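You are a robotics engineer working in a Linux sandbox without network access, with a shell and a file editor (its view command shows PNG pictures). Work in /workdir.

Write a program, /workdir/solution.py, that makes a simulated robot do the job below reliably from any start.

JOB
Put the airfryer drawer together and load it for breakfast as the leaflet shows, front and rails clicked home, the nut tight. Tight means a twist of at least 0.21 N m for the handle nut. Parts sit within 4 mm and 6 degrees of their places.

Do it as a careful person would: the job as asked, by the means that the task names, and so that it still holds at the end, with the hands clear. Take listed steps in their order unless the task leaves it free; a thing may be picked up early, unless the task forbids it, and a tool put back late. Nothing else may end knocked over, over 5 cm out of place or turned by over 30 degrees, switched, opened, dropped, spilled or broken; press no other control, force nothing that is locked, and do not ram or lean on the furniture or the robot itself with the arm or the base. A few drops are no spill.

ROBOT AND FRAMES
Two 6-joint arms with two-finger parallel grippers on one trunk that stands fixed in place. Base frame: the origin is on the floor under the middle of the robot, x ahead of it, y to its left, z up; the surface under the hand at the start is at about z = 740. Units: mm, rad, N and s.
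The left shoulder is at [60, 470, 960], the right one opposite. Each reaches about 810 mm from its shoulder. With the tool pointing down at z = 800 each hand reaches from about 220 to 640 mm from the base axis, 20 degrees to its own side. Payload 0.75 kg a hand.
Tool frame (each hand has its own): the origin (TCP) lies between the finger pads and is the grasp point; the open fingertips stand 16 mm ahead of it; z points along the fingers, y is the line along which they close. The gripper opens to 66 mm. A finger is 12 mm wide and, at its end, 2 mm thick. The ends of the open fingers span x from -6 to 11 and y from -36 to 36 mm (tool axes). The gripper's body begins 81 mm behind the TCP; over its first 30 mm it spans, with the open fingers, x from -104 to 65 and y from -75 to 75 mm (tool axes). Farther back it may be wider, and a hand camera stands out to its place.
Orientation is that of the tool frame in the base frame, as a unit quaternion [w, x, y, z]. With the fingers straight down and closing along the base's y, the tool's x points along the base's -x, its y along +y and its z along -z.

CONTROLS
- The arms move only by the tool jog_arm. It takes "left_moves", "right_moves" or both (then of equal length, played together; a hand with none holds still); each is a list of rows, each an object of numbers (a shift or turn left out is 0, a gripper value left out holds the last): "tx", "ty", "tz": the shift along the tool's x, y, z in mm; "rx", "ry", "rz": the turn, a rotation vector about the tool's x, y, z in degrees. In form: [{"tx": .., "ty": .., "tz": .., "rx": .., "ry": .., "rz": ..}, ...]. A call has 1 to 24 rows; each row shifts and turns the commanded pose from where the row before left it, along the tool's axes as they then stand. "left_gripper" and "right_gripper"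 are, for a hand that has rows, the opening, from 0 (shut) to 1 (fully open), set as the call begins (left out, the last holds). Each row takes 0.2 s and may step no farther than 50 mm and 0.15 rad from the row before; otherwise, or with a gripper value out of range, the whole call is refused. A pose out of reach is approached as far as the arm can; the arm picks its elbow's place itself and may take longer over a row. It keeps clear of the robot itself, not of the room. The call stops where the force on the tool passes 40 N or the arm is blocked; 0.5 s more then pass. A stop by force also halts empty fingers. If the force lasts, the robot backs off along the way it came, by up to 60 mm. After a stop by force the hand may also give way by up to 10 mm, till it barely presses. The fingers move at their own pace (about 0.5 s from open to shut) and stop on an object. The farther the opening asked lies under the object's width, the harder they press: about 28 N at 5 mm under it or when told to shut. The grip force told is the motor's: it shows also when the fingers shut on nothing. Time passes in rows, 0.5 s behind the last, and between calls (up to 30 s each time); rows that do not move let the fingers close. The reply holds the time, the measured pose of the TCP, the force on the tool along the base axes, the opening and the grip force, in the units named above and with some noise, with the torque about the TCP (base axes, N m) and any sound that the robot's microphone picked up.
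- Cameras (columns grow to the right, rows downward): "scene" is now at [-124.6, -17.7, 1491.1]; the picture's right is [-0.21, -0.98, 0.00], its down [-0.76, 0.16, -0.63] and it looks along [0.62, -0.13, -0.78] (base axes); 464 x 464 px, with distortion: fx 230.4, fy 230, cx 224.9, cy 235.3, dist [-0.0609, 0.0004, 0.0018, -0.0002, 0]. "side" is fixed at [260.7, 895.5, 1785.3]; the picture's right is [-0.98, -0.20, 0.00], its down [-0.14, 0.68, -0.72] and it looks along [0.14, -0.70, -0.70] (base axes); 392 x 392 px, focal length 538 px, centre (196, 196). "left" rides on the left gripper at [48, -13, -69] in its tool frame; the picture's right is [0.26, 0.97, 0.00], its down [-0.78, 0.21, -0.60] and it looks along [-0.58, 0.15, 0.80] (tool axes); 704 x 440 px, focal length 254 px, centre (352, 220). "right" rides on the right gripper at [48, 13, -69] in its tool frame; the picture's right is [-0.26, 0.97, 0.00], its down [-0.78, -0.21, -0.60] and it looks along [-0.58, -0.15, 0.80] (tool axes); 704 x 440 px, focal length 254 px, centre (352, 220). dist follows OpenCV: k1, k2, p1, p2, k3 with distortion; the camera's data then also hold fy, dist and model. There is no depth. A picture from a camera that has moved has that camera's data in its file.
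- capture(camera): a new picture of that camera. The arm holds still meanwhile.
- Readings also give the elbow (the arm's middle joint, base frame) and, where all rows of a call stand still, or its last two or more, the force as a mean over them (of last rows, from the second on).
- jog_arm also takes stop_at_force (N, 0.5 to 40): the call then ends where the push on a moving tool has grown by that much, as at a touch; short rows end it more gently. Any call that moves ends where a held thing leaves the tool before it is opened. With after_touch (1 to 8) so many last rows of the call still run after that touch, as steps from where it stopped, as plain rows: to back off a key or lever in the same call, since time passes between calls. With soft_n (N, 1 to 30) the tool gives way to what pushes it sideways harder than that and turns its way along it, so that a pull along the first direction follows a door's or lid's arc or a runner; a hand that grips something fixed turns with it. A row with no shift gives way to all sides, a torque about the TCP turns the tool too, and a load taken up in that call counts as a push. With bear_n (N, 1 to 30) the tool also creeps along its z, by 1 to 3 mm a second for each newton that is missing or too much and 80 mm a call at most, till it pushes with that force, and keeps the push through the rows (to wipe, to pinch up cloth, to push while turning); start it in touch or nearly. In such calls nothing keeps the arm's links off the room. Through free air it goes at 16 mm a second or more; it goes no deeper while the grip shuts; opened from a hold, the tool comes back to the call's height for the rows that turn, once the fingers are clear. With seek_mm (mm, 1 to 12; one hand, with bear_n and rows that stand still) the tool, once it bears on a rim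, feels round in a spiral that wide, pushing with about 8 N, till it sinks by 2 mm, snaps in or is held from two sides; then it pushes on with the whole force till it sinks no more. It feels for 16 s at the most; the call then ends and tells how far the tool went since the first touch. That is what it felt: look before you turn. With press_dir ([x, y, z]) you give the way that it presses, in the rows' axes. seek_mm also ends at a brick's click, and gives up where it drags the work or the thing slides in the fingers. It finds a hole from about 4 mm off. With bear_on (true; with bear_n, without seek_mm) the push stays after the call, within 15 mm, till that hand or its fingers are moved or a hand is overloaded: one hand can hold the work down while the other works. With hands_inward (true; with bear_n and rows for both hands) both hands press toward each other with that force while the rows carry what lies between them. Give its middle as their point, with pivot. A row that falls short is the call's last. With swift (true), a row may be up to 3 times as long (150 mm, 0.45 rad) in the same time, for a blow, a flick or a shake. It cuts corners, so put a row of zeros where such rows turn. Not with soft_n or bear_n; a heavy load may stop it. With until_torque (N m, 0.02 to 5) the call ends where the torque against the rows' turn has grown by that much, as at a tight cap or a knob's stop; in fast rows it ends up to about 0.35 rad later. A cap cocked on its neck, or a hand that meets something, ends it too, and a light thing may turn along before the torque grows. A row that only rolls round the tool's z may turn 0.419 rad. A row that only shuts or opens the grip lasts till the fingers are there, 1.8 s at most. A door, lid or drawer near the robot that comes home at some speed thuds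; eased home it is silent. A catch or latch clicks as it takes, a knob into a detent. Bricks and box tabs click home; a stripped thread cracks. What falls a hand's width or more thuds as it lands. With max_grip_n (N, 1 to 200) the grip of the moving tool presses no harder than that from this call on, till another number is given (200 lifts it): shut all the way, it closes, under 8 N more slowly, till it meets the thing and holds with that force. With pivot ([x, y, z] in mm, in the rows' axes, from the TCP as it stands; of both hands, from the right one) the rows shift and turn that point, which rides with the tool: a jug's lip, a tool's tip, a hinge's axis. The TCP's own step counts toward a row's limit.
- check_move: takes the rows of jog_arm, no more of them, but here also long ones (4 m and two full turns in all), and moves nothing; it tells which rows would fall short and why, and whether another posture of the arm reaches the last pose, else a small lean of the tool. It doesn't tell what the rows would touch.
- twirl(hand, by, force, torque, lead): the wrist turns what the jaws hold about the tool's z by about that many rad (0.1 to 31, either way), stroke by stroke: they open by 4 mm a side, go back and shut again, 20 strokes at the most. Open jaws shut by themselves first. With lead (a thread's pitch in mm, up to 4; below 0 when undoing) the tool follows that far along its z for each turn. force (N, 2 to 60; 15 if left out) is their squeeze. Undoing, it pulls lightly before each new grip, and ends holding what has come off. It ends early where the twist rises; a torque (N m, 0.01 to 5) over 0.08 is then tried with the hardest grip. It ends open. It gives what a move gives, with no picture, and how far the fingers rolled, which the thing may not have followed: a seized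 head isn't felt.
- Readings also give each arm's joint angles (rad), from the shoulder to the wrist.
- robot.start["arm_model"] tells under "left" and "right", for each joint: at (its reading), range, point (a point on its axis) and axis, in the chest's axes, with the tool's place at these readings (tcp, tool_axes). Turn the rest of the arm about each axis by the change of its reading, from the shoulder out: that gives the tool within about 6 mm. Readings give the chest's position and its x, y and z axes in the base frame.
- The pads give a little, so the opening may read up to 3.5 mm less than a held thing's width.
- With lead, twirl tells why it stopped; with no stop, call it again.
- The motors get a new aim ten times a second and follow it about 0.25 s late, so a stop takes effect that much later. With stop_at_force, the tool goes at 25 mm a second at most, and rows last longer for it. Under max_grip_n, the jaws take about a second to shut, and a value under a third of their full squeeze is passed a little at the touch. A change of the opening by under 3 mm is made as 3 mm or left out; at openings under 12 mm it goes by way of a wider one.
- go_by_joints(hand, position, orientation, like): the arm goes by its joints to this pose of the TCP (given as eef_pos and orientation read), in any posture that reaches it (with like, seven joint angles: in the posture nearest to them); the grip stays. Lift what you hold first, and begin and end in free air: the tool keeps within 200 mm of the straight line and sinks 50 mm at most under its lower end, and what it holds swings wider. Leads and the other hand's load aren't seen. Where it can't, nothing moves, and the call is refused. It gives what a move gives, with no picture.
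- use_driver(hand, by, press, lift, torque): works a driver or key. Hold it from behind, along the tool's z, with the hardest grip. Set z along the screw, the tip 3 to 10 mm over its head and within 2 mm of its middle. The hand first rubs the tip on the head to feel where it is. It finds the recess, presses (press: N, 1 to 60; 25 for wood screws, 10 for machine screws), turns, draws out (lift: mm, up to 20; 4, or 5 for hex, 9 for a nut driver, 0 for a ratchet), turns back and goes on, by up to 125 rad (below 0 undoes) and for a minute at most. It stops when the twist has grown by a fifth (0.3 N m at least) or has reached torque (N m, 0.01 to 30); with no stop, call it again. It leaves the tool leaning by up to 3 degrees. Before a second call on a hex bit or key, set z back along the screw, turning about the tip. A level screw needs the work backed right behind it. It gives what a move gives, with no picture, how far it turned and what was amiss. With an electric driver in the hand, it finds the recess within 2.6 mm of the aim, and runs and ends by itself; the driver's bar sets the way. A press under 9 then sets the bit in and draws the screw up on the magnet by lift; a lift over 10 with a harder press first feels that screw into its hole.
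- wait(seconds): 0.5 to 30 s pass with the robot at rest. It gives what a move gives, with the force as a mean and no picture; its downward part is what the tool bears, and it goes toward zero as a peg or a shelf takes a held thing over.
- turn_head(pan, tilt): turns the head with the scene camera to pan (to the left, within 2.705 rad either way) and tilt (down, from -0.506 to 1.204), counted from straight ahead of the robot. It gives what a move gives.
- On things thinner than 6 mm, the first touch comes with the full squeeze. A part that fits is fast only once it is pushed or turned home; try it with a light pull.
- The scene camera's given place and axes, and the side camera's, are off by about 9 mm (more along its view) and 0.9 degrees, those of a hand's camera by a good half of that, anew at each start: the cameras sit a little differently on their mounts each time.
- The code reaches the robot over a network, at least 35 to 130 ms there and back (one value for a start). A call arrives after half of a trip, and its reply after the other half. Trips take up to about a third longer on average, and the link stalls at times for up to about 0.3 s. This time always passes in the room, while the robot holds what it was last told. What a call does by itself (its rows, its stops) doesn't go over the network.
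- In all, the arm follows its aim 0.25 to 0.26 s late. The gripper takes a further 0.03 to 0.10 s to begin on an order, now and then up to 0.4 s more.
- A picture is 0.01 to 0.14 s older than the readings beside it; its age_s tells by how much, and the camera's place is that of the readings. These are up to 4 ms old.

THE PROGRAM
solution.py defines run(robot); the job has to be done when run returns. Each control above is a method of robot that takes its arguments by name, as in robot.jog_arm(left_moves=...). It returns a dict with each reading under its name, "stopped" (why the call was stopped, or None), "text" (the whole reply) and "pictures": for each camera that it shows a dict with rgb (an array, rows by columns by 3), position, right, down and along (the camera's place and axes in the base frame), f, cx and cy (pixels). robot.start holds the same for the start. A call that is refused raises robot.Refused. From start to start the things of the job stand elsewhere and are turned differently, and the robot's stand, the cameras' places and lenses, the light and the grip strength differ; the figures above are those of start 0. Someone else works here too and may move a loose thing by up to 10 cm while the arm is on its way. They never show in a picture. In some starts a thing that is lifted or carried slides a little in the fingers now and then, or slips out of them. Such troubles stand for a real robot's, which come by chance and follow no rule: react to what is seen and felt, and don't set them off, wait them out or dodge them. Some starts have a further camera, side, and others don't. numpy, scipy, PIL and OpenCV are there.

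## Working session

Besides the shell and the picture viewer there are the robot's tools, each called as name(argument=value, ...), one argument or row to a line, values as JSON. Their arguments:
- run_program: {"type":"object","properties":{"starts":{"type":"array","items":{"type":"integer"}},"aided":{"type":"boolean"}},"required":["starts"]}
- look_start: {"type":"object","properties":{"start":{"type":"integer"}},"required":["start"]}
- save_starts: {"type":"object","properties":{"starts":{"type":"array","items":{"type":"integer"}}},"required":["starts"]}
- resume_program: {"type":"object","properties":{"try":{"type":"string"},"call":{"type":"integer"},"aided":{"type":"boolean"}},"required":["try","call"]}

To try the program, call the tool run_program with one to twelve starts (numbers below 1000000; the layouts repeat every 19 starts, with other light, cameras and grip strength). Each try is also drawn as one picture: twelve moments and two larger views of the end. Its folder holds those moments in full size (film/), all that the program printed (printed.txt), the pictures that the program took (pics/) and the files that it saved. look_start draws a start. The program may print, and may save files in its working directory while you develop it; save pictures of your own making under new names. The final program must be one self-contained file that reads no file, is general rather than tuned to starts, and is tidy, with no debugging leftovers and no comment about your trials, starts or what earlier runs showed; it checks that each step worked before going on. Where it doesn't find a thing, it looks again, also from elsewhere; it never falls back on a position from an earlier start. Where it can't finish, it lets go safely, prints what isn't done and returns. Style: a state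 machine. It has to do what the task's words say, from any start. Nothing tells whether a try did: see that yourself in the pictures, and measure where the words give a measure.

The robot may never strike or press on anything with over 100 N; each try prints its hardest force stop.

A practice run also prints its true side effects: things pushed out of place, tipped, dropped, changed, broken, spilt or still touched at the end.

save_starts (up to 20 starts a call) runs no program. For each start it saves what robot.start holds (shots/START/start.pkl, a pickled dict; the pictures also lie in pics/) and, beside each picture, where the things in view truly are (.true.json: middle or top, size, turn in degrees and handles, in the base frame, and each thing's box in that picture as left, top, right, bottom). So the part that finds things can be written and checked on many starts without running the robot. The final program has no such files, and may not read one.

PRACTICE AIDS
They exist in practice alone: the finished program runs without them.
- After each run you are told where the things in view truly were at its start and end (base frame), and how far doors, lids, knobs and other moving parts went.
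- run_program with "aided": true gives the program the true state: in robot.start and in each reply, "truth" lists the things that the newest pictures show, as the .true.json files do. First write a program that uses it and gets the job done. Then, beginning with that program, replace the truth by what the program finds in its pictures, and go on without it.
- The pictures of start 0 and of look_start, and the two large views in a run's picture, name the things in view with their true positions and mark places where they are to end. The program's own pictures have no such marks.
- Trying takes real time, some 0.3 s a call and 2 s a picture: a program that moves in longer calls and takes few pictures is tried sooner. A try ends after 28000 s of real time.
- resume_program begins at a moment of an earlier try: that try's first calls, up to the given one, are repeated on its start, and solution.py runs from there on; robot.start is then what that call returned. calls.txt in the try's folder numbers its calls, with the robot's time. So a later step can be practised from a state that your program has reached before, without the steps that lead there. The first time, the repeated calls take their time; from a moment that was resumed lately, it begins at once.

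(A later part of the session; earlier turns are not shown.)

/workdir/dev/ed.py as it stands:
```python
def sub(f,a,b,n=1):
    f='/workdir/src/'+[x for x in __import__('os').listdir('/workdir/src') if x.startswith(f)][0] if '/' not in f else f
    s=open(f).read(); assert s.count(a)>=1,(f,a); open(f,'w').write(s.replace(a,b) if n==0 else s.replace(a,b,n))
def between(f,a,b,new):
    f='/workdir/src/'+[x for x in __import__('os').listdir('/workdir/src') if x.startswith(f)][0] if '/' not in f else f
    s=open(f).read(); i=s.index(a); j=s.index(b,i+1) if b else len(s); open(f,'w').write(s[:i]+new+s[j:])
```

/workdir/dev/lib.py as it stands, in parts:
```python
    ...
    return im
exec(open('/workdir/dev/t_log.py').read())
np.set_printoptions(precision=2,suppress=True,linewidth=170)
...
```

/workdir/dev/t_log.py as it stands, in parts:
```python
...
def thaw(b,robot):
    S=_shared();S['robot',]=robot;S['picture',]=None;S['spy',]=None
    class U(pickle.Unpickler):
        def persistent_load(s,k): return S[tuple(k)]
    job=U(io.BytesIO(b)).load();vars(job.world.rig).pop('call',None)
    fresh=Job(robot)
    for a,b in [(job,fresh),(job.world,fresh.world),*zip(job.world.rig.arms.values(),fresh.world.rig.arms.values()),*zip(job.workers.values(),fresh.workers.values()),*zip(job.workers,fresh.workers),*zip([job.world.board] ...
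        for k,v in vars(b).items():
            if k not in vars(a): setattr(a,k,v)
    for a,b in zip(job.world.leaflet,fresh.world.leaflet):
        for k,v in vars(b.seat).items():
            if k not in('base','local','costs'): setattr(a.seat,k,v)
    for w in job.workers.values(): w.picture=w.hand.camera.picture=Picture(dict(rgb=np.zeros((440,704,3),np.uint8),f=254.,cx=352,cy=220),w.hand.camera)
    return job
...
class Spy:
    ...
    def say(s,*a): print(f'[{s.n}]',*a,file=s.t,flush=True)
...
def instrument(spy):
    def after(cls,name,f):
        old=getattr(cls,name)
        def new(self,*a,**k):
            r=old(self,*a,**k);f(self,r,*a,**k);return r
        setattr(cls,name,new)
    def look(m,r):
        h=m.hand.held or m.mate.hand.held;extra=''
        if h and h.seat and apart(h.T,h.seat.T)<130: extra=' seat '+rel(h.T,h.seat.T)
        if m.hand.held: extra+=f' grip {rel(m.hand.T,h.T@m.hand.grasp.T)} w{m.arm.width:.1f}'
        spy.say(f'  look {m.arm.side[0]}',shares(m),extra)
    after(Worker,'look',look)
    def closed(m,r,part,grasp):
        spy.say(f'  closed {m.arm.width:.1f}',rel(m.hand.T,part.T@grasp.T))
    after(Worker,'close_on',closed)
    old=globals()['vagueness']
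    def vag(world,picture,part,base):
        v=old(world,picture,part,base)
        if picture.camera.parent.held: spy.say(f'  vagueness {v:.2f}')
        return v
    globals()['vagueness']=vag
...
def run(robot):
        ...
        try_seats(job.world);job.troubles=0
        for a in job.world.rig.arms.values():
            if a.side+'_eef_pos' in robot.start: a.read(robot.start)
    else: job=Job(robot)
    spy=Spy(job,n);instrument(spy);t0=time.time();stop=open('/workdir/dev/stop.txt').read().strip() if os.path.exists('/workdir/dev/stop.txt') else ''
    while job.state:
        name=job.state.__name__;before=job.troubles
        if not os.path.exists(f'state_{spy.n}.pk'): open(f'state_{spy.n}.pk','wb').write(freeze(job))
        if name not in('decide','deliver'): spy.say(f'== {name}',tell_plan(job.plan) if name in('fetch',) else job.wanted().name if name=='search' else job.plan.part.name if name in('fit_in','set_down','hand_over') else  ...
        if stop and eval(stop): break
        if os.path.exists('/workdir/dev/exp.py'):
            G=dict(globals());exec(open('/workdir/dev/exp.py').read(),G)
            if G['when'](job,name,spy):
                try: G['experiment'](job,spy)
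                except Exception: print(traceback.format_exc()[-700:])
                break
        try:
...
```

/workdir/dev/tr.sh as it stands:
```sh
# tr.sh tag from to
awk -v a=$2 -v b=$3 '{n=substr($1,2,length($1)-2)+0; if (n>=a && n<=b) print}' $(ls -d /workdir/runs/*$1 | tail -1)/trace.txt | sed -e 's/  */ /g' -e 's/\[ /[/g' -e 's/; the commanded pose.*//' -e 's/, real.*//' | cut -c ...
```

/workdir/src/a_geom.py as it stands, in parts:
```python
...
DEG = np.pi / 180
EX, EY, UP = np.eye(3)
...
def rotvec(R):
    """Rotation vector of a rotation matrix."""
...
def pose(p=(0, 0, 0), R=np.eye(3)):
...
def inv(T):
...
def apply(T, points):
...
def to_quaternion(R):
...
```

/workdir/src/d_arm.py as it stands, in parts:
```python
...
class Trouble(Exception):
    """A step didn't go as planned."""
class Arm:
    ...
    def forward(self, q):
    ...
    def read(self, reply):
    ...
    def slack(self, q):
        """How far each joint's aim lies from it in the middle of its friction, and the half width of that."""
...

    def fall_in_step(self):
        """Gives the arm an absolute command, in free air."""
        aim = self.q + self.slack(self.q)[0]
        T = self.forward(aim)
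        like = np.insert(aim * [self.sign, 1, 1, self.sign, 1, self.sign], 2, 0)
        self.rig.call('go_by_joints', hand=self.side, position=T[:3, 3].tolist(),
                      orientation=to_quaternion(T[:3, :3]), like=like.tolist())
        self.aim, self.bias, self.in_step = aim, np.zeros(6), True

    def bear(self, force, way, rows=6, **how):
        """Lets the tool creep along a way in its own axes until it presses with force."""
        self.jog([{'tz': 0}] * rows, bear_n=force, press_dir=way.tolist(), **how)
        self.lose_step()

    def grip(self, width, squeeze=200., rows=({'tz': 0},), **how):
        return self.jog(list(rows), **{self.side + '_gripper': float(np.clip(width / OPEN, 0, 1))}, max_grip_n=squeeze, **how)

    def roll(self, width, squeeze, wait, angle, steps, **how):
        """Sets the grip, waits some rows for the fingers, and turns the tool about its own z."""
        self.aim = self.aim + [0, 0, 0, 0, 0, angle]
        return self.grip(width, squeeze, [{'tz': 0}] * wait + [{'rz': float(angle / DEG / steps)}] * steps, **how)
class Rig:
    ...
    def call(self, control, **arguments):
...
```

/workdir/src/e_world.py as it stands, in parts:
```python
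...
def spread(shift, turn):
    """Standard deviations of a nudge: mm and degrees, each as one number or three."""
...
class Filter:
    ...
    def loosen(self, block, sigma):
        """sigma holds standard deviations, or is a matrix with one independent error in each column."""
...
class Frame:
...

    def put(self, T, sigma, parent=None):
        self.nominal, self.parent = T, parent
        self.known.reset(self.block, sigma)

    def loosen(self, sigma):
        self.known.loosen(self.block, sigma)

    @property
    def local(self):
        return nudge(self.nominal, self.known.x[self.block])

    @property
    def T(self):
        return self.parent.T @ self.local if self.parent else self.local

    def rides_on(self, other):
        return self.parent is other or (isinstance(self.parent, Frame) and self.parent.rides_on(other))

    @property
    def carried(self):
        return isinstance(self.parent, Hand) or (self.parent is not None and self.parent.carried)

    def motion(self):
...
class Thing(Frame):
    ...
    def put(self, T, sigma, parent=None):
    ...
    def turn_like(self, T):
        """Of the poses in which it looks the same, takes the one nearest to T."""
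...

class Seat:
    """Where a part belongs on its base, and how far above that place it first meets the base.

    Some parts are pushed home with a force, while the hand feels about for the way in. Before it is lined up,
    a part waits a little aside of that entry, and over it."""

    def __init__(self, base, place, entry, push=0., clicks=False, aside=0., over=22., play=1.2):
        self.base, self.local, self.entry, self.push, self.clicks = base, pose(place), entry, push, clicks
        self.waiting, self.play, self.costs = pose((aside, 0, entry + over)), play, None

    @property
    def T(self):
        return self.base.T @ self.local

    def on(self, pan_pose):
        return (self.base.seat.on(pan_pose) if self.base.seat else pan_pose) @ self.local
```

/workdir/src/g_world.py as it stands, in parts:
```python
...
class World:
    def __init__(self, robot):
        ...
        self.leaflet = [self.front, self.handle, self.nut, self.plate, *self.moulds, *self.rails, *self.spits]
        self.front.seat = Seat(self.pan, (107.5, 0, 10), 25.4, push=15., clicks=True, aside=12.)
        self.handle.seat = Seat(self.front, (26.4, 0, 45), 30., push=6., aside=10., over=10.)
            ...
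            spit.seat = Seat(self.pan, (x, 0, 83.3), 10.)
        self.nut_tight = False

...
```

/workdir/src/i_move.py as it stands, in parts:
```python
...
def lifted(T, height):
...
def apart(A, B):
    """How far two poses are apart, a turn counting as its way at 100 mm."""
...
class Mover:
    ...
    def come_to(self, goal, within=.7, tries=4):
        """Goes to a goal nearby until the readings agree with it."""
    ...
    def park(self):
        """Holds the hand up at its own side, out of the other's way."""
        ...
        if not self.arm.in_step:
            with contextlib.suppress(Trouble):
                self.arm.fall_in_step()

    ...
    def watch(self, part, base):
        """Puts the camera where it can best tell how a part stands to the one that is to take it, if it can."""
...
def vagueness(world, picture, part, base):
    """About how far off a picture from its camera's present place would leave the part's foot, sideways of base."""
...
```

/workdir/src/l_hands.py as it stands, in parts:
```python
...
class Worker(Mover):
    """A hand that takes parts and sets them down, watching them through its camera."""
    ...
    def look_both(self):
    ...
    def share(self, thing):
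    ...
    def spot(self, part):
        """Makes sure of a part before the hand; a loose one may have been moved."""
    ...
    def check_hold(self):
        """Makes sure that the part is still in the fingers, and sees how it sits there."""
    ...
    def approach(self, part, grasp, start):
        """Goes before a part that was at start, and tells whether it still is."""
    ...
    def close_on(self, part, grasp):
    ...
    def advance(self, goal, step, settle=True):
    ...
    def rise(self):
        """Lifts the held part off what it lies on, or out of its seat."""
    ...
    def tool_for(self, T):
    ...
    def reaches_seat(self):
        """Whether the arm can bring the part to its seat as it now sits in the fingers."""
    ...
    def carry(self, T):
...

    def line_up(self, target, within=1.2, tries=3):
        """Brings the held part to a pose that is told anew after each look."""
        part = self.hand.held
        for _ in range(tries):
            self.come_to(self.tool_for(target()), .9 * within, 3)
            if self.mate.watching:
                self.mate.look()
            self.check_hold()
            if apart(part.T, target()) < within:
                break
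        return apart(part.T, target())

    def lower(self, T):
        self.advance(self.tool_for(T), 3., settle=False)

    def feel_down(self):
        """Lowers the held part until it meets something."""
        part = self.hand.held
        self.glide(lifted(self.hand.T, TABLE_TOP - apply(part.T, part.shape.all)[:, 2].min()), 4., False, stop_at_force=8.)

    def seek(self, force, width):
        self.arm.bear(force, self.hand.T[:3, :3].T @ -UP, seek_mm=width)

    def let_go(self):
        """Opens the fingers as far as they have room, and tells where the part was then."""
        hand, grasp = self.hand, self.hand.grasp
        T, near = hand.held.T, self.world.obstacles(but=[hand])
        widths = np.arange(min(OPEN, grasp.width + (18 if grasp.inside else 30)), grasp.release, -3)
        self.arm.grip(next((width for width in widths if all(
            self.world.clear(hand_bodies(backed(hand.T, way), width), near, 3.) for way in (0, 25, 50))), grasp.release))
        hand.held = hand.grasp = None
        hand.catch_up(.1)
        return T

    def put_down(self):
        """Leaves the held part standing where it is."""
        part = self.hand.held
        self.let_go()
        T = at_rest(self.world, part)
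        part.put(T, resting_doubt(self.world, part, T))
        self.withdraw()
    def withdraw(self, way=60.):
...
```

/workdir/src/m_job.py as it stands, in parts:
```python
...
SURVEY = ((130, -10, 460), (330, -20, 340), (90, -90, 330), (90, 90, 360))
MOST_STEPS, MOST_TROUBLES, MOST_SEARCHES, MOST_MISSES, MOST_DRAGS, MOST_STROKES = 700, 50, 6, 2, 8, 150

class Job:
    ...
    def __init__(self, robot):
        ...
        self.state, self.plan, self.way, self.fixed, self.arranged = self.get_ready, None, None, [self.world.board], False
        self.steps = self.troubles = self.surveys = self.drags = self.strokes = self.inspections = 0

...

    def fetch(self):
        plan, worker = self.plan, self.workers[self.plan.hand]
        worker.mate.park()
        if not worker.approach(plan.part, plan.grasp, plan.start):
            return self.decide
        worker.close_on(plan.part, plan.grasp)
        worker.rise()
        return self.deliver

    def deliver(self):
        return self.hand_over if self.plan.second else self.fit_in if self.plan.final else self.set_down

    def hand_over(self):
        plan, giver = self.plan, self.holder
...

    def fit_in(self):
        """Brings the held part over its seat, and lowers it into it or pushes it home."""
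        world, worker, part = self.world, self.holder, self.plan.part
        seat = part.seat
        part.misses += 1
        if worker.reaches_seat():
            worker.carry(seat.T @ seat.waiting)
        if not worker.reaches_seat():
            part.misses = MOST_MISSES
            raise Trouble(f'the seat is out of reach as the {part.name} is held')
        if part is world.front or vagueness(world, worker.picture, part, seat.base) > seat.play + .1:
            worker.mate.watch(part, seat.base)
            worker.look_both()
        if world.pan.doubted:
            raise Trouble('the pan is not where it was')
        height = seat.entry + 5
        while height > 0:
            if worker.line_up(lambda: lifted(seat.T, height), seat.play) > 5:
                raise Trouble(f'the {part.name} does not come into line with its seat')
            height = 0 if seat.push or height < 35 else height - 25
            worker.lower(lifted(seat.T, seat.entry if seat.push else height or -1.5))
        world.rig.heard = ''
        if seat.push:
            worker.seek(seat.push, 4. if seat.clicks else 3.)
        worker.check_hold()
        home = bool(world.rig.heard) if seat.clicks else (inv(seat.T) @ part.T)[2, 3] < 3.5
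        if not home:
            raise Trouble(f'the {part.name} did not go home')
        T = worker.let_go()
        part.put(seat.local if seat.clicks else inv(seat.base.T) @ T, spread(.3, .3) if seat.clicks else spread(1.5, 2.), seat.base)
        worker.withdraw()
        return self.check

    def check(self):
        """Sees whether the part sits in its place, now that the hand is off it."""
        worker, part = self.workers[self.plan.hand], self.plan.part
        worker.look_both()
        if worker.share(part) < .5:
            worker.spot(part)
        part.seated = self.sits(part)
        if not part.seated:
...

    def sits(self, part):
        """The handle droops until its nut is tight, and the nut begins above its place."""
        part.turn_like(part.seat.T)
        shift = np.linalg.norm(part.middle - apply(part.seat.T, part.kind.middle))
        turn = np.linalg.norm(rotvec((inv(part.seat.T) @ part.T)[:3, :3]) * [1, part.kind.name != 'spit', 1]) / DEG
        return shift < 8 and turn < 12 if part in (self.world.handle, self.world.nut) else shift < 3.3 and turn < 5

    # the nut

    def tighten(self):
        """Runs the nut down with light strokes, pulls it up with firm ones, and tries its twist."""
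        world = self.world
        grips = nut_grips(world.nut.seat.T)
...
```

```bash
cd /workdir; cat src/k_plan.py
```

```text
# ---------------------------------------------------------------- planning how a part gets to its place

REGRASP = 3.
FAN = np.array([rz(a)[:2, 0] for a in np.arange(16) * np.pi / 8], np.float32)


class Plan:
    """A hand takes a part with a grasp, perhaps passes it on at a meeting, and it ends at target."""

    def __init__(self, cost, part, hand, grasp, twin, target, meeting=None, second=None):
        self.cost, self.part, self.hand, self.grasp, self.start = cost, part, hand, grasp, part.T @ twin
        self.target, self.meeting, self.second, self.final = target, meeting, second, False


def cheapest(*plans):
    return min((plan for plan in plans if plan), key=lambda plan: plan.cost, default=None)


def in_order(costs, most):
    """The indices of the lowest finite costs, the lowest first."""
    order = np.argsort(costs, axis=None)[:most]
    return zip(*np.unravel_index(order[np.isfinite(costs.ravel()[order])], costs.shape))


def efforts(hand, grasps, poses, rise):
    """For each pose of a part and each grasp, how awkward it is to hold the part there and so high above."""
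    T = np.asarray(poses)[:, None] @ np.array([grasp.T for grasp in grasps])
    costs, near = np.full(T.shape[:2], np.inf), hand.arm.stretch(T) < REACH
    costs[near] = strain(hand, T[near])
    if rise:
        costs[near] += np.where(np.isfinite(strain(hand, lifted(T[near], rise))), 0, np.inf)
    return costs


def try_seats(world):
    """Notes for each seat the cost of each grasp, by the room that the parts before it leave to the fingers."""
    near = [(world.pan.shape, np.eye(4))]
    for part in world.leaflet:
        T, costs = part.seat.on(np.eye(4)), []
        for grasp in GRASPS[part.kind.name]:
            room = min(least_gap(hand_bodies(backed(T @ grasp.T, way), grasp.release), near, 6., 1.) for way in (0, 25))
            costs.append(grasp.cost + (6 - room) / 4 if grasp.seats and room >= 1 else np.inf)
        part.seat.costs = np.array(costs)
        near.append((part.shape, T))


def seating_efforts(hand, part, seats, most=np.inf):
    """For each pose of its seat and each grasp up to some cost, how awkward it is to put a part in."""
    grasps, usable = GRASPS[part.kind.name], np.flatnonzero(part.seat.costs < most)
    costs = np.full((len(seats), len(grasps)), np.inf)
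    costs[:, usable] = efforts(hand, [grasps[g] for g in usable], seats, part.seat.entry + 22)
    return costs + part.seat.costs


def tightness(world, hand, part, T, grasp, width, near):
    """A cost for how little room the fingers have about a part at T; infinite if there is none."""
    room = 6.
    for way in (0, 25):
        bodies = hand.bodies(backed(T @ grasp.T, way), width)
        room = least_gap(bodies, near, room, .5)
        if room < .5 or not world.clear(bodies, [(world.board.shape, world.board.T)] + [(part.shape, T)] * (not grasp.inside), .2):
            return np.inf
    return (6 - room) / 4


def neighbours(world, part):
    return world.obstacles(but=(part, world.board), hands=())


def takes(world, part, hand):
    """For each grasp, the cost of taking a part from where it lies, and the twin of its pose that serves best."""
    grasps, twins, known, near = GRASPS[part.kind.name], part.kind.twins, {}, neighbours(world, part)
    if part.carried:
        return np.array([0 if grasp is hand.grasp else np.inf for grasp in grasps]), twins[:1] * len(grasps)
    costs = .5 * efforts(hand, grasps, part.T @ np.array(twins), 35)
    for k, g in zip(*np.nonzero(np.isfinite(costs))):
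        key = np.round(twins[k] @ grasps[g].T + .0123, 2).tobytes()
        if key not in known:
            known[key] = tightness(world, hand, part, part.T @ twins[k], grasps[g], grasps[g].opening, near)
        costs[k, g] += known[key]
    return costs.min(0), [twins[k] for k in costs.argmin(0)]


def plan_direct(world, part, starts, targets, ends):
    """The best way for one hand; starts holds what takes tells, and ends the costs by target and grasp, for each hand."""
    grasps, near, best = GRASPS[part.kind.name], neighbours(world, part), None
    for hand, (costs, twins) in starts.items():
        total = costs + ends[hand]
        for t, g in in_order(total, 250):
            if best and total[t, g] >= best.cost:
                break
            cost = total[t, g] + tightness(world, hand, part, targets[t], grasps[g], grasps[g].release, near)
            if np.isfinite(cost):
                best = cheapest(best, Plan(cost, part, hand, grasps[g], twins[g], targets[t]))
    return best


def meetings(part):
    """Poses of a part in the air between the hands."""
    return np.array([pose((x, 0, 960), rz(yaw * DEG) @ ry(pitch * DEG) @ rx(roll * DEG)) @ pose(-part.kind.middle)
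                     for x in (330, 400) for yaw in range(0, 360, 30) for pitch in (-25, 0, 25) for roll in range(0, 360, 45)])


def plan_handover(world, part, starts, targets, ends):
    """The best way on which one hand passes a part to the other."""
    grasps, places, near, best = GRASPS[part.kind.name], meetings(part), neighbours(world, part), None
    there = {hand: efforts(hand, grasps, places, 0) for hand in world.hands.values()}
    for giver, (costs, twins) in starts.items():
        taker = world.other(giver)
        giving, taking = there[giver] + costs, there[taker] + ends[taker].min(0) + REGRASP
        pairs = np.array([(column[:, None] + taking).min(0) for column in giving.T])
        for a, b in in_order(pairs, 1500):
            if best and pairs[a, b] >= best.cost:
                break
            first, second = grasps[a], grasps[b]
            if np.linalg.norm(first.point - second.point) < 30:
                continue
            place = places[np.argmin(giving[:, a] + taking[:, b])]
            if all(least_gap(giver.bodies(backed(place @ first.T, one), first.opening),
                             taker.bodies(backed(place @ second.T, other), second.opening), 12, 12) >= 12
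                   for one, other in ((0, 0), (0, 30), (30, 0))):
                for t, in in_order(ends[taker][:, b], 10):
                    cost = (pairs[a, b] + ends[taker][t, b] - ends[taker][:, b].min()
                            + tightness(world, taker, part, targets[t], second, second.release, near))
                    if np.isfinite(cost):
                        best = cheapest(best, Plan(cost, part, giver, first, twins[a], targets[t], place, second))
    return best


def plan_way(world, part, starts, targets, ends):
    plan = plan_direct(world, part, starts, targets, ends)
    if part.kind.passable and (plan is None or plan.cost > REGRASP + 1):
        plan = cheapest(plan, plan_handover(world, part, starts, targets, ends))
    return plan


def ground(corners, step=12.):
    """Points all over the ground that lies under a convex body."""
    rim = cv2.convexHull(corners[:, :2].astype(np.float32))[:, 0].astype(float)
    edge = np.vstack([np.linspace(a, b, int(np.linalg.norm(b - a) / step) + 2)[:-1] for a, b in zip(rim, np.roll(rim, -1, 0))])
    points = np.vstack([edge.mean(0) + (edge - edge.mean(0)) * share for share in (1, .66, .33)])
    return points[np.unique(np.round(points / step * 2), axis=0, return_index=True)[1]]


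def grounds(world, but):
    """The ground that each loose part takes up, and the rack."""
    taken = {part: ground(apply(part.T, part.shape.all)) for part in world.parts
             if part.found and part is not but and not part.rides_on(but) and not part.carried}
    taken[world.board] = ground(apply(world.board.T, np.vstack(world.board.shape.corners[1:])))
    return taken


def ground_gaps(corners, poses, points):
    """How far the ground under a convex body keeps from points, in each of many upright poses."""
    reach = (corners[:, :2] @ FAN.T).max(0).astype(np.float32)
    gaps = []
    for T in np.array_split(poses, len(poses) * len(points) // 20000 + 1):
        local = ((points - T[:, None, :2, 3]) @ T[:, :2, :2]).astype(np.float32)
        gaps.append((np.tensordot(FAN, local, (1, 2)) - reach[:, None, None]).max(0).min(1))
    return np.concatenate(gaps)


def free_spots(world, part, reserved):
    """Upright poses of a part on the board that are clear of the others and of reserved ground, and a cost for each."""
    n, B = 5000, world.board.T
    places = apply(B, np.c_[world.rng.uniform(-1, 1, (n, 2)) * BOARD_HALF, np.zeros(n)])
    poses = nudged(part.kind.rests[0][0], np.c_[places, np.zeros((n, 2)), world.rng.uniform(0, 2 * np.pi, n)])
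    corners = .75 * box(*np.c_[part.shape.low, part.shape.high].ravel())
    seen_as = inv(B) @ poses
    on_board = corners @ seen_as[:, :2, :3].transpose(0, 2, 1) + seen_as[:, None, :2, 3]
    poses = poses[np.all(np.abs(on_board) < BOARD_HALF - 10, (1, 2)) & (poses[:, 0, 3] < 630)]
    room = np.min([ground_gaps(part.shape.all, poses, points) for points in [reserved, *grounds(world, part).values()]], 0)
    costs = np.where(room > 12, np.square(np.maximum(0, 45 - room) / 18), np.inf)
    best = np.array([k for k, in in_order(costs, 400)], int)
    return poses[best], costs[best]


def plan_aside(world, part, starts, seatings, reserved):
    """The best way to set a part down upright where it is out of the way, and easily taken to its seat."""
    spots, costs = free_spots(world, part, reserved)
    if not len(spots):
        return None
    grasps = GRASPS[part.kind.name]
    there = {hand: .5 * efforts(hand, grasps, spots, 35) for hand in starts}
    onward = np.min([(there[hand] + seatings[hand]).min(1) for hand in starts], 0)
    onward = np.minimum(onward, min(costs.min() for costs in seatings.values()) + 2 * REGRASP)
    from_above = [grasp.cost if grasp.T[2, 2] < -.3 else np.inf for grasp in grasps]
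    return plan_way(world, part, starts, spots, {hand: there[hand] + from_above + (costs + onward)[:, None] for hand in starts})


def plan_clearing(world, part, way):
    """The best way to take a part out of the way on which the pan is to be dragged."""
    starts = {hand: takes(world, part, hand) for hand in world.hands.values()}
    seatings = {hand: seating_efforts(hand, part, [part.seat.on(way[-1])]) for hand in starts}
    reserved = np.vstack([ground(apply(T, world.pan.shape.all), 25) for T in way] + [drawer_ground(way[-1])])
    return plan_aside(world, part, starts, {hand: np.minimum(costs, 20) for hand, costs in seatings.items()}, reserved)


def plan_fitting(world, part):
    """The best way to put a part into its seat, or else somewhere from where it can be put there."""
    starts = {hand: takes(world, part, hand) for hand in world.hands.values()}
    seatings = {hand: seating_efforts(hand, part, [part.seat.T]) for hand in starts}
    plan = plan_way(world, part, starts, [part.seat.T], seatings)
    if plan:
        plan.final = True
    if plan is None or plan.cost > REGRASP + min(costs.min() for costs in seatings.values()) + 1:
        detour = plan_aside(world, part, starts, seatings, drawer_ground(world.pan.T))
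        if detour:
            detour.cost += REGRASP + 2 * part.detours
        plan = cheapest(plan, detour)
    return plan


# ---------------------------------------------------------------- planning where the pan goes

DRAWER = np.vstack([box(-95, 118, -85, 85, 0, 1), box(118, 222, -20, 20, 0, 1)])
STRIDE, SWING = 20., 15 * DEG
CLEARING = {'rail': 1., 'mould': 2., 'nut': 2., 'handle': 2., 'front': 4., 'plate': 5., 'spit': 30., 'board': 99.}


def drawer_ground(T):
    return ground(apply(T, DRAWER))


def nut_grips(seat):
    """The two poses of the tool from which the nut is turned, with the fingers clear of the front."""
    return np.array([seat @ pose((0, 0, 13), rz(a) @ DOWN) @ pose(-PAD * UP) for a in (np.pi, 0)])


def station_costs(world, poses):
    """How awkward all the work that is left would be with the pan in each of many poses."""
    costs = np.zeros(len(poses))
    for part in world.parts:
        if part.seat and not part.seated:
            hands = world.hands.values() if part.kind.name == 'rail' else [min(
                world.hands.values(), key=lambda hand: np.linalg.norm(hand.arm.shoulder - part.middle))]
            most = part.seat.costs.min() + 1.05
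            effort = np.min([seating_efforts(hand, part, part.seat.on(poses), most).min(1) for hand in hands], 0)
            costs += np.minimum(effort - part.seat.costs.min(), 12) * (1.5 if part.seat.push else 1)
    if not world.nut_tight:
        grips = nut_grips(world.nut.seat.on(poses))
        costs += np.minimum(np.min([strain(hand, grips).min(0) for hand in world.hands.values()], 0), 30)
    seen_as = inv(world.board.T) @ poses
    pressed = np.array([(112, 0, 0), (-70, 78, 0), (70, 78, 0), (-70, -78, 0), (70, -78, 0)])[:, None]
    beyond = np.abs(np.sum(seen_as[:, :2, :3] * pressed[:, None], -1) + seen_as[:, :2, 3]) - BOARD_HALF
    return costs + np.maximum(beyond.max((0, 2)) + 4, 0) / 3


def plan_drag(world, fixed):
    """The way on which the pan is best dragged to where both hands can work in it, and the parts that are in that way."""
    pan, start = world.pan, world.pan.T
    origin = np.r_[start[:2, 3], yaw_of(start)]
    xs = range(min(0, int((355 - origin[0]) / STRIDE)), max(1, int((520 - origin[0]) / STRIDE) + 1))
    ys = range(min(0, int((-160 - origin[1]) / STRIDE)), max(0, int((160 - origin[1]) / STRIDE)) + 1)
    nodes = list(itertools.product(xs, ys, range(24)))
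    index, places = {node: k for k, node in enumerate(nodes)}, origin + np.array(nodes) * [STRIDE, STRIDE, SWING]
    poses = nudged(pose((0, 0, BOARD_TOP)), np.c_[places[:, :2], np.zeros((len(nodes), 3)), places[:, 2]])
    first, taken = index[0, 0, 0], grounds(world, pan)
    body = np.vstack([apply(inv(start) @ thing.T, thing.shape.all) for thing in world.things if thing is pan or thing.rides_on(pan)])
    gone = np.linalg.norm(places[:, :2] - origin[:2], axis=1) + 100 * np.abs(wrap(places[:, 2] - origin[2]))
    gaps = np.array([ground_gaps(body, poses, points) for points in taken.values()])
    blocked = gaps < np.minimum(14, gaps[:, first, None] - 1 + .05 * gone)
    behind = np.max((inv(world.board.T) @ poses)[:, 1] @ np.c_[body, np.ones(len(body))].T, 1)
    allowed = behind < max(behind[first] + 5, BOARD_HALF[1] + 40)

    stations = np.flatnonzero((places[:, 0] < 480) & (np.abs(places[:, 1]) < 100) | (np.arange(len(nodes)) == first))
    endings = dict(zip(stations, station_costs(world, poses[stations])))
    crowded = dict(zip(stations, np.array([ground_gaps(DRAWER, poses[stations], points) < 16 for points in taken.values()]).T))
    prices = np.array([CLEARING['board' if thing in fixed else thing.kind.name] for thing in taken])
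    queue, reached, best = [(0., first, first, np.zeros(len(taken), bool))], {}, (np.inf,)
    offers = {first: 0.}
    while queue and queue[0][0] < best[0]:
        cost, k, before, moved = heapq.heappop(queue)
        if k in reached:
            continue
        reached[k] = before
        if k in endings:
            total = cost + endings[k] + prices @ (crowded[k] & ~moved)
            best = (total, k, moved | crowded[k]) if total < best[0] else best
        for step in itertools.product((-1, 0, 1), repeat=3):
            n = index.get((nodes[k][0] + step[0], nodes[k][1] + step[1], (nodes[k][2] + step[2]) % 24))
            if n is not None and n not in reached and allowed[n]:
                far = 1 + max(0, places[n, 0] - 450) / 80
                offer = (cost + .04 * np.hypot(step[0], step[1]) + .07 * far * abs(step[2]) + .8 * (k == first)
                         + prices @ (blocked[:, n] & ~moved))
                if offer < offers.get(n, np.inf):
                    offers[n] = offer
                    heapq.heappush(queue, (offer, n, k, moved | blocked[:, n]))
    way = [best[1]]
    while way[-1] != first:
        way.append(reached[way[-1]])
    blockers = [thing for thing, moved in zip(taken, best[2]) if moved and thing not in fixed]
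    return poses[way[::-1]], sorted(blockers, key=lambda thing: -CLEARING[thing.kind.name])


def plan_pull(world, way):
    """The hand and the grasp that take the pan farthest along its way, and the part of the way that they cover."""
    pan, near, options = world.pan, neighbours(world, world.pan), []
    for hand in world.hands.values():
        grasps = GRASPS['pan']
        costs = efforts(hand, grasps, way, 5) + [grasp.cost for grasp in grasps]
        costs[0, np.isinf(efforts(hand, grasps, way[:1], 35)[0])] = np.inf
        rolls = hand.arm.solve(way[:, None] @ np.array([grasp.T for grasp in grasps]))
        costs[1:][np.abs(np.diff(rolls, axis=0)).max(2) > .8] = np.inf
        worst = np.maximum.accumulate(costs)
        merits = .5 * worst - np.arange(len(way))[:, None] * 4 / len(way)
        for k, g in in_order(merits[1:], 400):
            options.append((merits[k + 1, g], len(options), hand, grasps[g], k + 2))
    for _, _, hand, grasp, n in sorted(options):
        if all(np.isfinite(tightness(world, hand, pan, T, grasp, grasp.opening, near)) for T in way[:n]):
            return hand, grasp, way[1:n]
    raise Trouble('neither hand can get hold of the pan')
```

```bash
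cd /workdir/dev; export OMP_NUM_THREADS=1 OPENBLAS_NUM_THREADS=1; cat > /tmp/e1.py <<'E'
from ed import *
# arm
between('d_',"    def fall_in_step(self):","    def grip(",'''    def fall_in_step(self):
        """Gives the arm an absolute command for the place where it is, which ends any push."""
        bias = self.bias * self.in_step
        aim = self.q + self.slack(self.q)[0] + bias
        T = self.forward(aim)
        like = np.insert(aim * [self.sign, 1, 1, self.sign, 1, self.sign], 2, 0)
        try:
            self.rig.call('go_by_joints', hand=self.side, position=T[:3, 3].tolist(),
                          orientation=to_quaternion(T[:3, :3]), like=like.tolist())
            self.aim, self.bias, self.in_step = aim, bias, True
        except Trouble:
            self.in_step = False

    def bear(self, force, way, rows=6, **how):
        """Lets the tool creep along a way in its own axes until it presses with force, and eases off again."""
        self.rig.call('jog_arm', **{self.side + '_moves': [{'tz': 0}] * rows}, bear_n=force, press_dir=way.tolist(), **how)
        self.aim = self.q
        self.fall_in_step()

''')
sub('i_',"""            with contextlib.suppress(Trouble):
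                self.arm.fall_in_step()""","""            self.arm.fall_in_step()""")
# seat
between('e_','class Seat:','    @property\n    def T(self):\n        return self.base.T @ self.local','''class Seat:
    """Where a part belongs on its base, how far above that place it first meets the base, and under which height it
    has found its way in.

    Some parts are pushed home with a force, and for some the hand may feel about for the way in. Before it is
    lined up, a part waits a little aside of its entry, and over it."""

    def __init__(self, base, place, entry, caught, push=0., feel=0., aside=0., over=22., play=1.2):
        self.base, self.local, self.entry, self.caught, self.push, self.feel = base, pose(place), entry, caught, push, feel
        self.waiting, self.play, self.costs = pose((aside, 0, entry + over)), play, None

''')
sub('e_','''    def on(self, pan_pose):''','''    @property
    def goal(self):
        """The place once the base is exactly in its own."""
        return self.base.seat.goal @ self.local if self.base.seat else self.T

    def height(self, part):
        return (inv(self.T) @ part.T)[2, 3]

    def on(self, pan_pose):''')
between('g_',"        self.front.seat = ","        self.nut_tight",'''        self.front.seat = Seat(self.pan, (107.5, 0, 10), 25.4, 18., push=15., feel=4., aside=12.)
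        self.handle.seat = Seat(self.front, (26.4, 0, 45), 30., 4.5, feel=5., aside=10., over=10.)
        self.nut.seat = Seat(self.front, (26.4, 0, 69), 6.5, 3.7, feel=6., aside=10., over=10.)
        self.plate.seat = Seat(self.pan, (0, 0, 3.6), 68., 6., play=2.)
        for mould, (x, y) in zip(self.moulds, ((-45, 36), (45, -36), (45, 36), (-45, -36))):
            mould.seat = Seat(self.plate, (x, y, 0), 15., 6.)
        for rail, y in zip(self.rails, (78.5, -78.5)):
            rail.seat = Seat(self.pan, (0, y, 65.6), 17.4, 8., push=20., feel=3.)
        for spit, x in zip(self.spits, (-60, -20, 20, 60)):
            spit.seat = Seat(self.pan, (x, 0, 83.3), 10., 4.5)
''')
sub('k_',"(1.5 if part.seat.push else 1)","(1.5 if part.seat.feel else 1)")
between('l_',"    def line_up(","    def feel_down",'''    def line_up(self, target, within=1.2, tries=3):
        """Brings the held part to a pose that is told anew after each look; tells how far off it stays, its height counting less."""
        part = self.hand.held
        for _ in range(tries):
            self.come_to(self.tool_for(target()), .9 * within, 3)
            if self.mate.watching:
                self.mate.look()
            self.check_hold()
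            off = apart(lifted(part.T, .7 * (target()[2, 3] - part.T[2, 3])), target())
            if off < within:
                break
        return off

    def lower(self, T):
        self.advance(self.tool_for(T), 3., settle=False)

    def sink(self):
        """Lowers the held part into its seat in short steps, until it stays behind. Once it is in, it draws a loose base along."""
        part = self.hand.held
        seat, bias = part.seat, self.arm.bias.copy()
        for height in np.arange(seat.height(part) - 3, -7, -3):
            self.lower(lifted(seat.T if height > seat.entry - 7 else seat.goal, height))
            behind = seat.height(part) - height
            if behind < 1.5:
                bias = self.arm.bias.copy()
            elif behind > 3.5:
                break
        self.arm.bias = bias
        self.touched(.5)

    def press(self, force, **how):
        self.arm.bear(force, self.hand.T[:3, :3].T @ -UP, **how)
        self.touched(1.)

    def touched(self, share):
        """The held part has borne on its base, which may have given way; looks how they stand now."""
        world, base = self.world, self.hand.held.seat.base
        world.pan.loosen(share * spread((3., 3., 0), (0, 0, 1.5)))
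        if base is world.plate:
            base.loosen(spread((2., 2., 0), (0, 0, 1.)))
            for mould in world.moulds:
                if mould.parent is base:
                    mould.loosen(spread((.7, .7, 0), 0))
        self.check_hold()

''')
between('l_',"    def seek(self, force, width):","    def let_go","")
between('m_',"    def fetch(self):","    def deliver(self):",'''    def fetch(self):
        plan, worker = self.plan, self.workers[self.plan.hand]
        worker.mate.park()
        if not worker.approach(plan.part, plan.grasp, plan.start):
            return self.decide
        nearly_home = plan.final and not plan.second and plan.part.parent and not plan.part.seat.feel
        worker.close_on(plan.part, plan.grasp)
        if nearly_home and apart(plan.part.T, plan.part.seat.T) < 12 and plan.part.seat.height(plan.part) < 4:
            return self.set_right
        worker.rise()
        return self.deliver

''')
between('m_',"    def fit_in(self):","    def sits(self, part):",'''    def fit_in(self):
        """Brings the held part over its seat, with the other hand's camera on it where its own doesn't show enough."""
        world, worker, part = self.world, self.holder, self.plan.part
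        seat = part.seat
        part.misses += 1
        if worker.reaches_seat():
            worker.carry(seat.T @ seat.waiting)
        if not worker.reaches_seat():
            part.misses = MOST_MISSES
            raise Trouble(f'the seat is out of reach as the {part.name} is held')
        if part is world.front or vagueness(world, worker.picture, part, seat.base) > seat.play + .1:
            worker.mate.watch(part, seat.base)
            worker.look_both()
        if world.pan.doubted:
            raise Trouble('the pan is not where it was')
        self.pecks = 0
        return self.insert

    def insert(self):
        """Lines the part up and lowers it into its seat. If it is held up, it tries again, and at last feels for the way in."""
        worker, part = self.holder, self.plan.part
        seat = part.seat
        self.pecks += 1
        for height in np.arange(seat.entry + 5, 20, -25) if seat.entry > 40 else (seat.entry + 5,):
            if worker.line_up(lambda: lifted(seat.T, height), seat.play) > 4:
                raise Trouble(f'the {part.name} does not come into line with its seat')
        self.world.rig.heard = ''
        worker.sink()
        if seat.height(part) > seat.caught and seat.feel and self.pecks > 1:
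            worker.press(seat.push or 6., seek_mm=seat.feel)
        if seat.height(part) < seat.caught:
            return self.push_home if seat.push else self.release
        if self.pecks >= MOST_PECKS:
            raise Trouble(f'the {part.name} does not find the way into its seat')
        worker.advance(lifted(worker.hand.T, seat.entry + 4 - seat.height(part)), 4.)
        return self.insert

    def push_home(self):
        worker, part = self.holder, self.plan.part
        for force in part.seat.push + np.array([0, 6, 10]):
            if 'click' not in self.world.rig.heard:
                worker.press(float(force))
        if 'click' not in self.world.rig.heard:
            raise Trouble(f'the {part.name} did not click home')
        return self.release

    def set_right(self):
        """Shifts a part that lies in its seat, but askew."""
        worker, seat = self.holder, self.plan.part.seat
        worker.check_hold()
        worker.line_up(lambda: lifted(seat.goal, 2.), 1.)
        worker.sink()
        return self.release

    def release(self):
        worker, part = self.holder, self.plan.part
        seat, T = part.seat, worker.let_go()
        part.put(seat.local if seat.push else inv(seat.base.T) @ T, spread(.3, .3) if seat.push else spread(1.5, 2.), seat.base)
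        worker.withdraw()
        return self.check

    def check(self):
        """Sees whether the part sits in its place, now that the hand is off it. The moulds may have shifted the plate."""
        world, worker, part = self.world, self.workers[self.plan.hand], self.plan.part
        worker.look_both()
        if worker.share(part) < .5:
            worker.spot(part)
        part.seated = self.sits(part)
        if not part.seated:
            raise Trouble(f'the {part.name} does not sit in its place')
        if part is world.leaflet[-7]:
            world.plate.seated = self.sits(world.plate)
        return self.decide

''')
between('m_',"    def sits(self, part):","    # the nut",'''    def sits(self, part):
        """The handle droops until its nut is tight, and the nut begins above its place. The plate counts with its moulds."""
        world = self.world
        part.turn_like(part.seat.T)
        shift = part.middle - apply(part.seat.T, part.kind.middle)
        turn = np.linalg.norm(rotvec((inv(part.seat.T) @ part.T)[:3, :3]) * [1, part.kind.name != 'spit', 1]) / DEG
        if part in (world.handle, world.nut):
            return np.linalg.norm(shift) < 8 and turn < 12
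        riders = [mould.middle - mould.seat.goal[:3, 3] for mould in world.moulds if mould.parent is part and mould.seated]
        return max(np.hypot(*each[:2]) for each in [shift] + riders) < 3. + .15 * part.detours and abs(shift[2]) < 4.5 and turn < 5

''')
sub('m_',"MOST_MISSES, MOST_DRAGS, MOST_STROKES = 700, 50, 6, 2, 8, 150","MOST_MISSES, MOST_PECKS, MOST_DRAGS, MOST_STROKES = 900, 50, 6, 2, 4, 8, 150")
sub('m_',"self.drags = self.strokes","self.drags = self.pecks = self.strokes")
sub('m_'," < 3. + .15 * part.detours and"," < 3. and")
sub('m_',"""        if part is world.leaflet[-7]:
""","""        if part in world.moulds and all(mould.seated for mould in world.moulds):
""")
s=open('t_log.py').read()
s=s.replace("if k not in('base','local','costs')","if k not in('base','costs') and (k!='local' or np.abs(a.seat.local-v).max()<3)").replace("name in('fit_in','set_down','hand_over')","name in('fit_in','set_down','hand_over','set_right')")
s=s.replace("    old=globals()['vagueness']","""    low=Worker.lower
    def lower(m,T):
        low(m,T);p=m.hand.held;d=(inv(p.seat.T)@p.T)[:3,3];g=(inv(p.seat.T)@T)[:3,3]
        if np.hypot(*g[:2])<20: vars(spy).setdefault('steps',[]).append(f'{g[2]:.0f}:{d[0]-g[0]:.1f},{d[1]-g[1]:.1f},{d[2]-g[2]:.1f}')
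    Worker.lower=lower
    tch=Worker.touched
    def touched(m,share):
        if getattr(spy,'steps',None): spy.say('  sink',' '.join(spy.steps));spy.steps=[]
        tch(m,share)
    Worker.touched=touched
    old=globals()['vagueness']""")
open('t_log.py','w').write(s)
E
PYTHONPATH=.:$PYTHONPATH python3 /tmp/e1.py; grep -n "clicks\|seat.push" ../src/*.py; rm exp.py; sh tr.sh 028_start200 0 2000 200 | grep -n "!!\|==" | tail -22; sh tr.sh 028_start205 0 2000 200 | tail -22
```

```text
../src/m_job.py:245:            worker.press(seat.push or 6., seek_mm=seat.feel)
../src/m_job.py:247:            return self.push_home if seat.push else self.release
../src/m_job.py:255:        for force in part.seat.push + np.array([0, 6, 10]):
../src/m_job.py:273:        part.put(seat.local if seat.push else inv(seat.base.T) @ T, spread(.3, .3) if seat.push else spread(1.5, 2.), seat.base)
52:[153] == search front (334 s
54:[157] == fetch front cost 2.1 right tilt 0 at [0. 0. 76.] final (340 s
59:[172] == fit_in front (362 s
72:[197] == check (401 s
76:[199] == fetch handle cost 1.4 right tilt 20 at [32. 0. 13.] final (401 s
79:[214] !! fetch: the fingers did not get the handle
80:[214] == recover (427 s
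81:[215] !! recover: jog_arm was refused: row 1 steps farther than a row can; nothing moved
82:[215] == recover (429 s
83:[217] == search handle (432 s
85:[221] == fetch handle cost 1.4 right tilt 20 at [32. 0. 13.] final (439 s
88:[237] !! fetch: the fingers did not get the handle
89:[237] == recover (473 s
90:[238] !! recover: jog_arm was refused: row 4 steps farther than a row can; nothing moved
91:[238] == recover (475 s
92:[240] == search handle (478 s
94:[244] == fetch handle cost 1.4 right tilt 20 at [32. 0. 13.] final (482 s
97:[253] !! fetch: jog_arm was refused: row 6 steps farther than a row can; nothing moved
98:[253] == recover (492 s
99:[255] == fetch handle cost 1.4 right tilt 20 at [32. 0. 13.] final (495 s
102:[265] !! fetch: jog_arm was refused: row 6 steps farther than a row can; nothing moved
103:[265] == recover (504 s
[426] look l board:0.83/26 pan:0.79/35 front:0.69/91 nut:0.69/45 mould:0.72/46 mould:0.70/43 handle:0.71/70 rail:0.81/40 
[441] look l board:0.72/29 pan:0.64/34 front:0.47/98 nut:0.34/37 mould:0.72/48 mould:0.69/45 handle:0.19/57 rail:0.80/48 
[456] look l board:0.77/27 pan:0.81/34 front:0.79/91 nut:0.34/45 mould:0.76/43 mould:0.69/45 handle:0.25/67 rail:0.80/45 
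[471] look l board:0.76/25 pan:0.81/34 front:0.68/92 nut:0.58/39 mould:0.74/47 mould:0.69/45 handle:0.66/64 rail:0.79/49 
[483] look l pan:0.80/34 front:0.68/90 nut:0.66/39 mould:0.71/48 mould:0.69/46 handle:0.70/62 rail:0.78/49 
[495] look l pan:0.79/33 front:0.69/89 nut:0.64/39 mould:0.69/49 mould:0.71/47 handle:0.74/63 rail:0.79/49 
[510] look l pan:0.81/33 front:0.66/91 nut:0.67/39 mould:0.63/51 mould:0.68/47 handle:0.74/63 rail:0.79/53 
[522] look l pan:0.79/33 front:0.67/90 nut:0.68/39 mould:0.51/51 mould:0.69/48 handle:0.75/64 rail:0.79/55 
[534] look l pan:0.80/32 front:0.67/89 nut:0.68/38 mould:0.39/48 mould:0.70/49 handle:0.74/62 rail:0.79/59 
[538] jog_arm: stopped in row 7 (left hand): the torque grew by the amount asked
[540] look l pan:0.79/31 front:0.70/73 nut:0.68/39 mould:0.42/44 mould:0.69/51 handle:0.75/62 rail:0.76/45 
[551] look l pan:0.80/30 front:0.68/94 nut:0.70/40 mould:0.35/36 mould:0.70/51 handle:0.75/60 rail:0.79/57 
[566] look l pan:0.77/31 front:0.66/88 nut:0.70/41 mould:0.34/32 mould:0.70/52 handle:0.74/62 rail:0.78/62 
[581] look l pan:0.78/30 front:0.68/90 nut:0.68/39 mould:0.31/30 mould:0.70/53 handle:0.77/62 rail:0.78/67 
[594] look l pan:0.73/30 front:0.67/90 nut:0.70/39 mould:0.29/28 mould:0.69/54 handle:0.77/62 rail:0.78/67 
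[606] look l pan:0.75/29 front:0.68/88 nut:0.70/39 mould:0.71/55 handle:0.75/63 rail:0.76/68 
[620] look l pan:0.81/29 front:0.66/86 nut:0.67/40 mould:0.69/56 handle:0.77/67 rail:0.75/71 
[633] look l pan:0.79/29 front:0.68/87 nut:0.67/41 mould:0.69/56 handle:0.77/63 rail:0.76/74 
[646] look l pan:0.78/29 front:0.67/89 nut:0.69/40 mould:0.69/57 handle:0.76/64 rail:0.76/75 
[661] == finish (1294 s
[663] !! Not done: plate, teal mould, teal mould, orange mould, orange mould, rail, rail, spit, spit, spit, spit, tightening the nut
[664] JUDGE 14/14 seen, worst 476.1 plate[46 -227 -4]y88t0 mould[140 -250 -4]y0t0 mould[97 -73 -4]y0t0 mould[145 -125 -4]y0t0 mould[225 -155 -4]y0t0
```

```bash
cd /workdir; ls; wc -l src/*.py dev/t_log.py; cat dev/stop.txt dev/resume.txt; ls dev
```

```text
dev
pics
runs
shots
solution.py
src
start0
view
   104 src/a_geom.py
   153 src/b_shape.py
   144 src/c_parts.py
   171 src/d_arm.py
   199 src/e_world.py
   222 src/f_sight.py
   109 src/g_world.py
   331 src/h_find.py
   152 src/i_move.py
    53 src/j_grasp.py
   312 src/k_plan.py
   245 src/l_hands.py
   386 src/m_job.py
   135 dev/t_log.py
  2716 total
job.troubles>=7 or spy.n>1700
028_start201 244
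__pycache__
build.py
col.py
crop.py
det0.py
det1.py
ed.py
ex.py
fin0.py
fin1.pkl
fin1.py
fit0.pkl
fit0.py
fit1.pkl
fit1.py
kin0.py
kin1.py
kin2.py
kin3.py
lay.py
leaf.py
lib.py
ov0.py
pall.sh
plan0.py
plot.py
resid.py
resid2.py
resume.txt
seeks.py
servo0.py
servo1.py
servo2.py
servo3.py
shapes0.py
sheet.py
show.py
stat0.py
stop.txt
t_collect.py
t_front.py
t_handle.py
t_log.py
t_nut.py
t_nut2.py
t_pan.py
t_servo.py
t_stair.py
tmp.py
tr.sh
```

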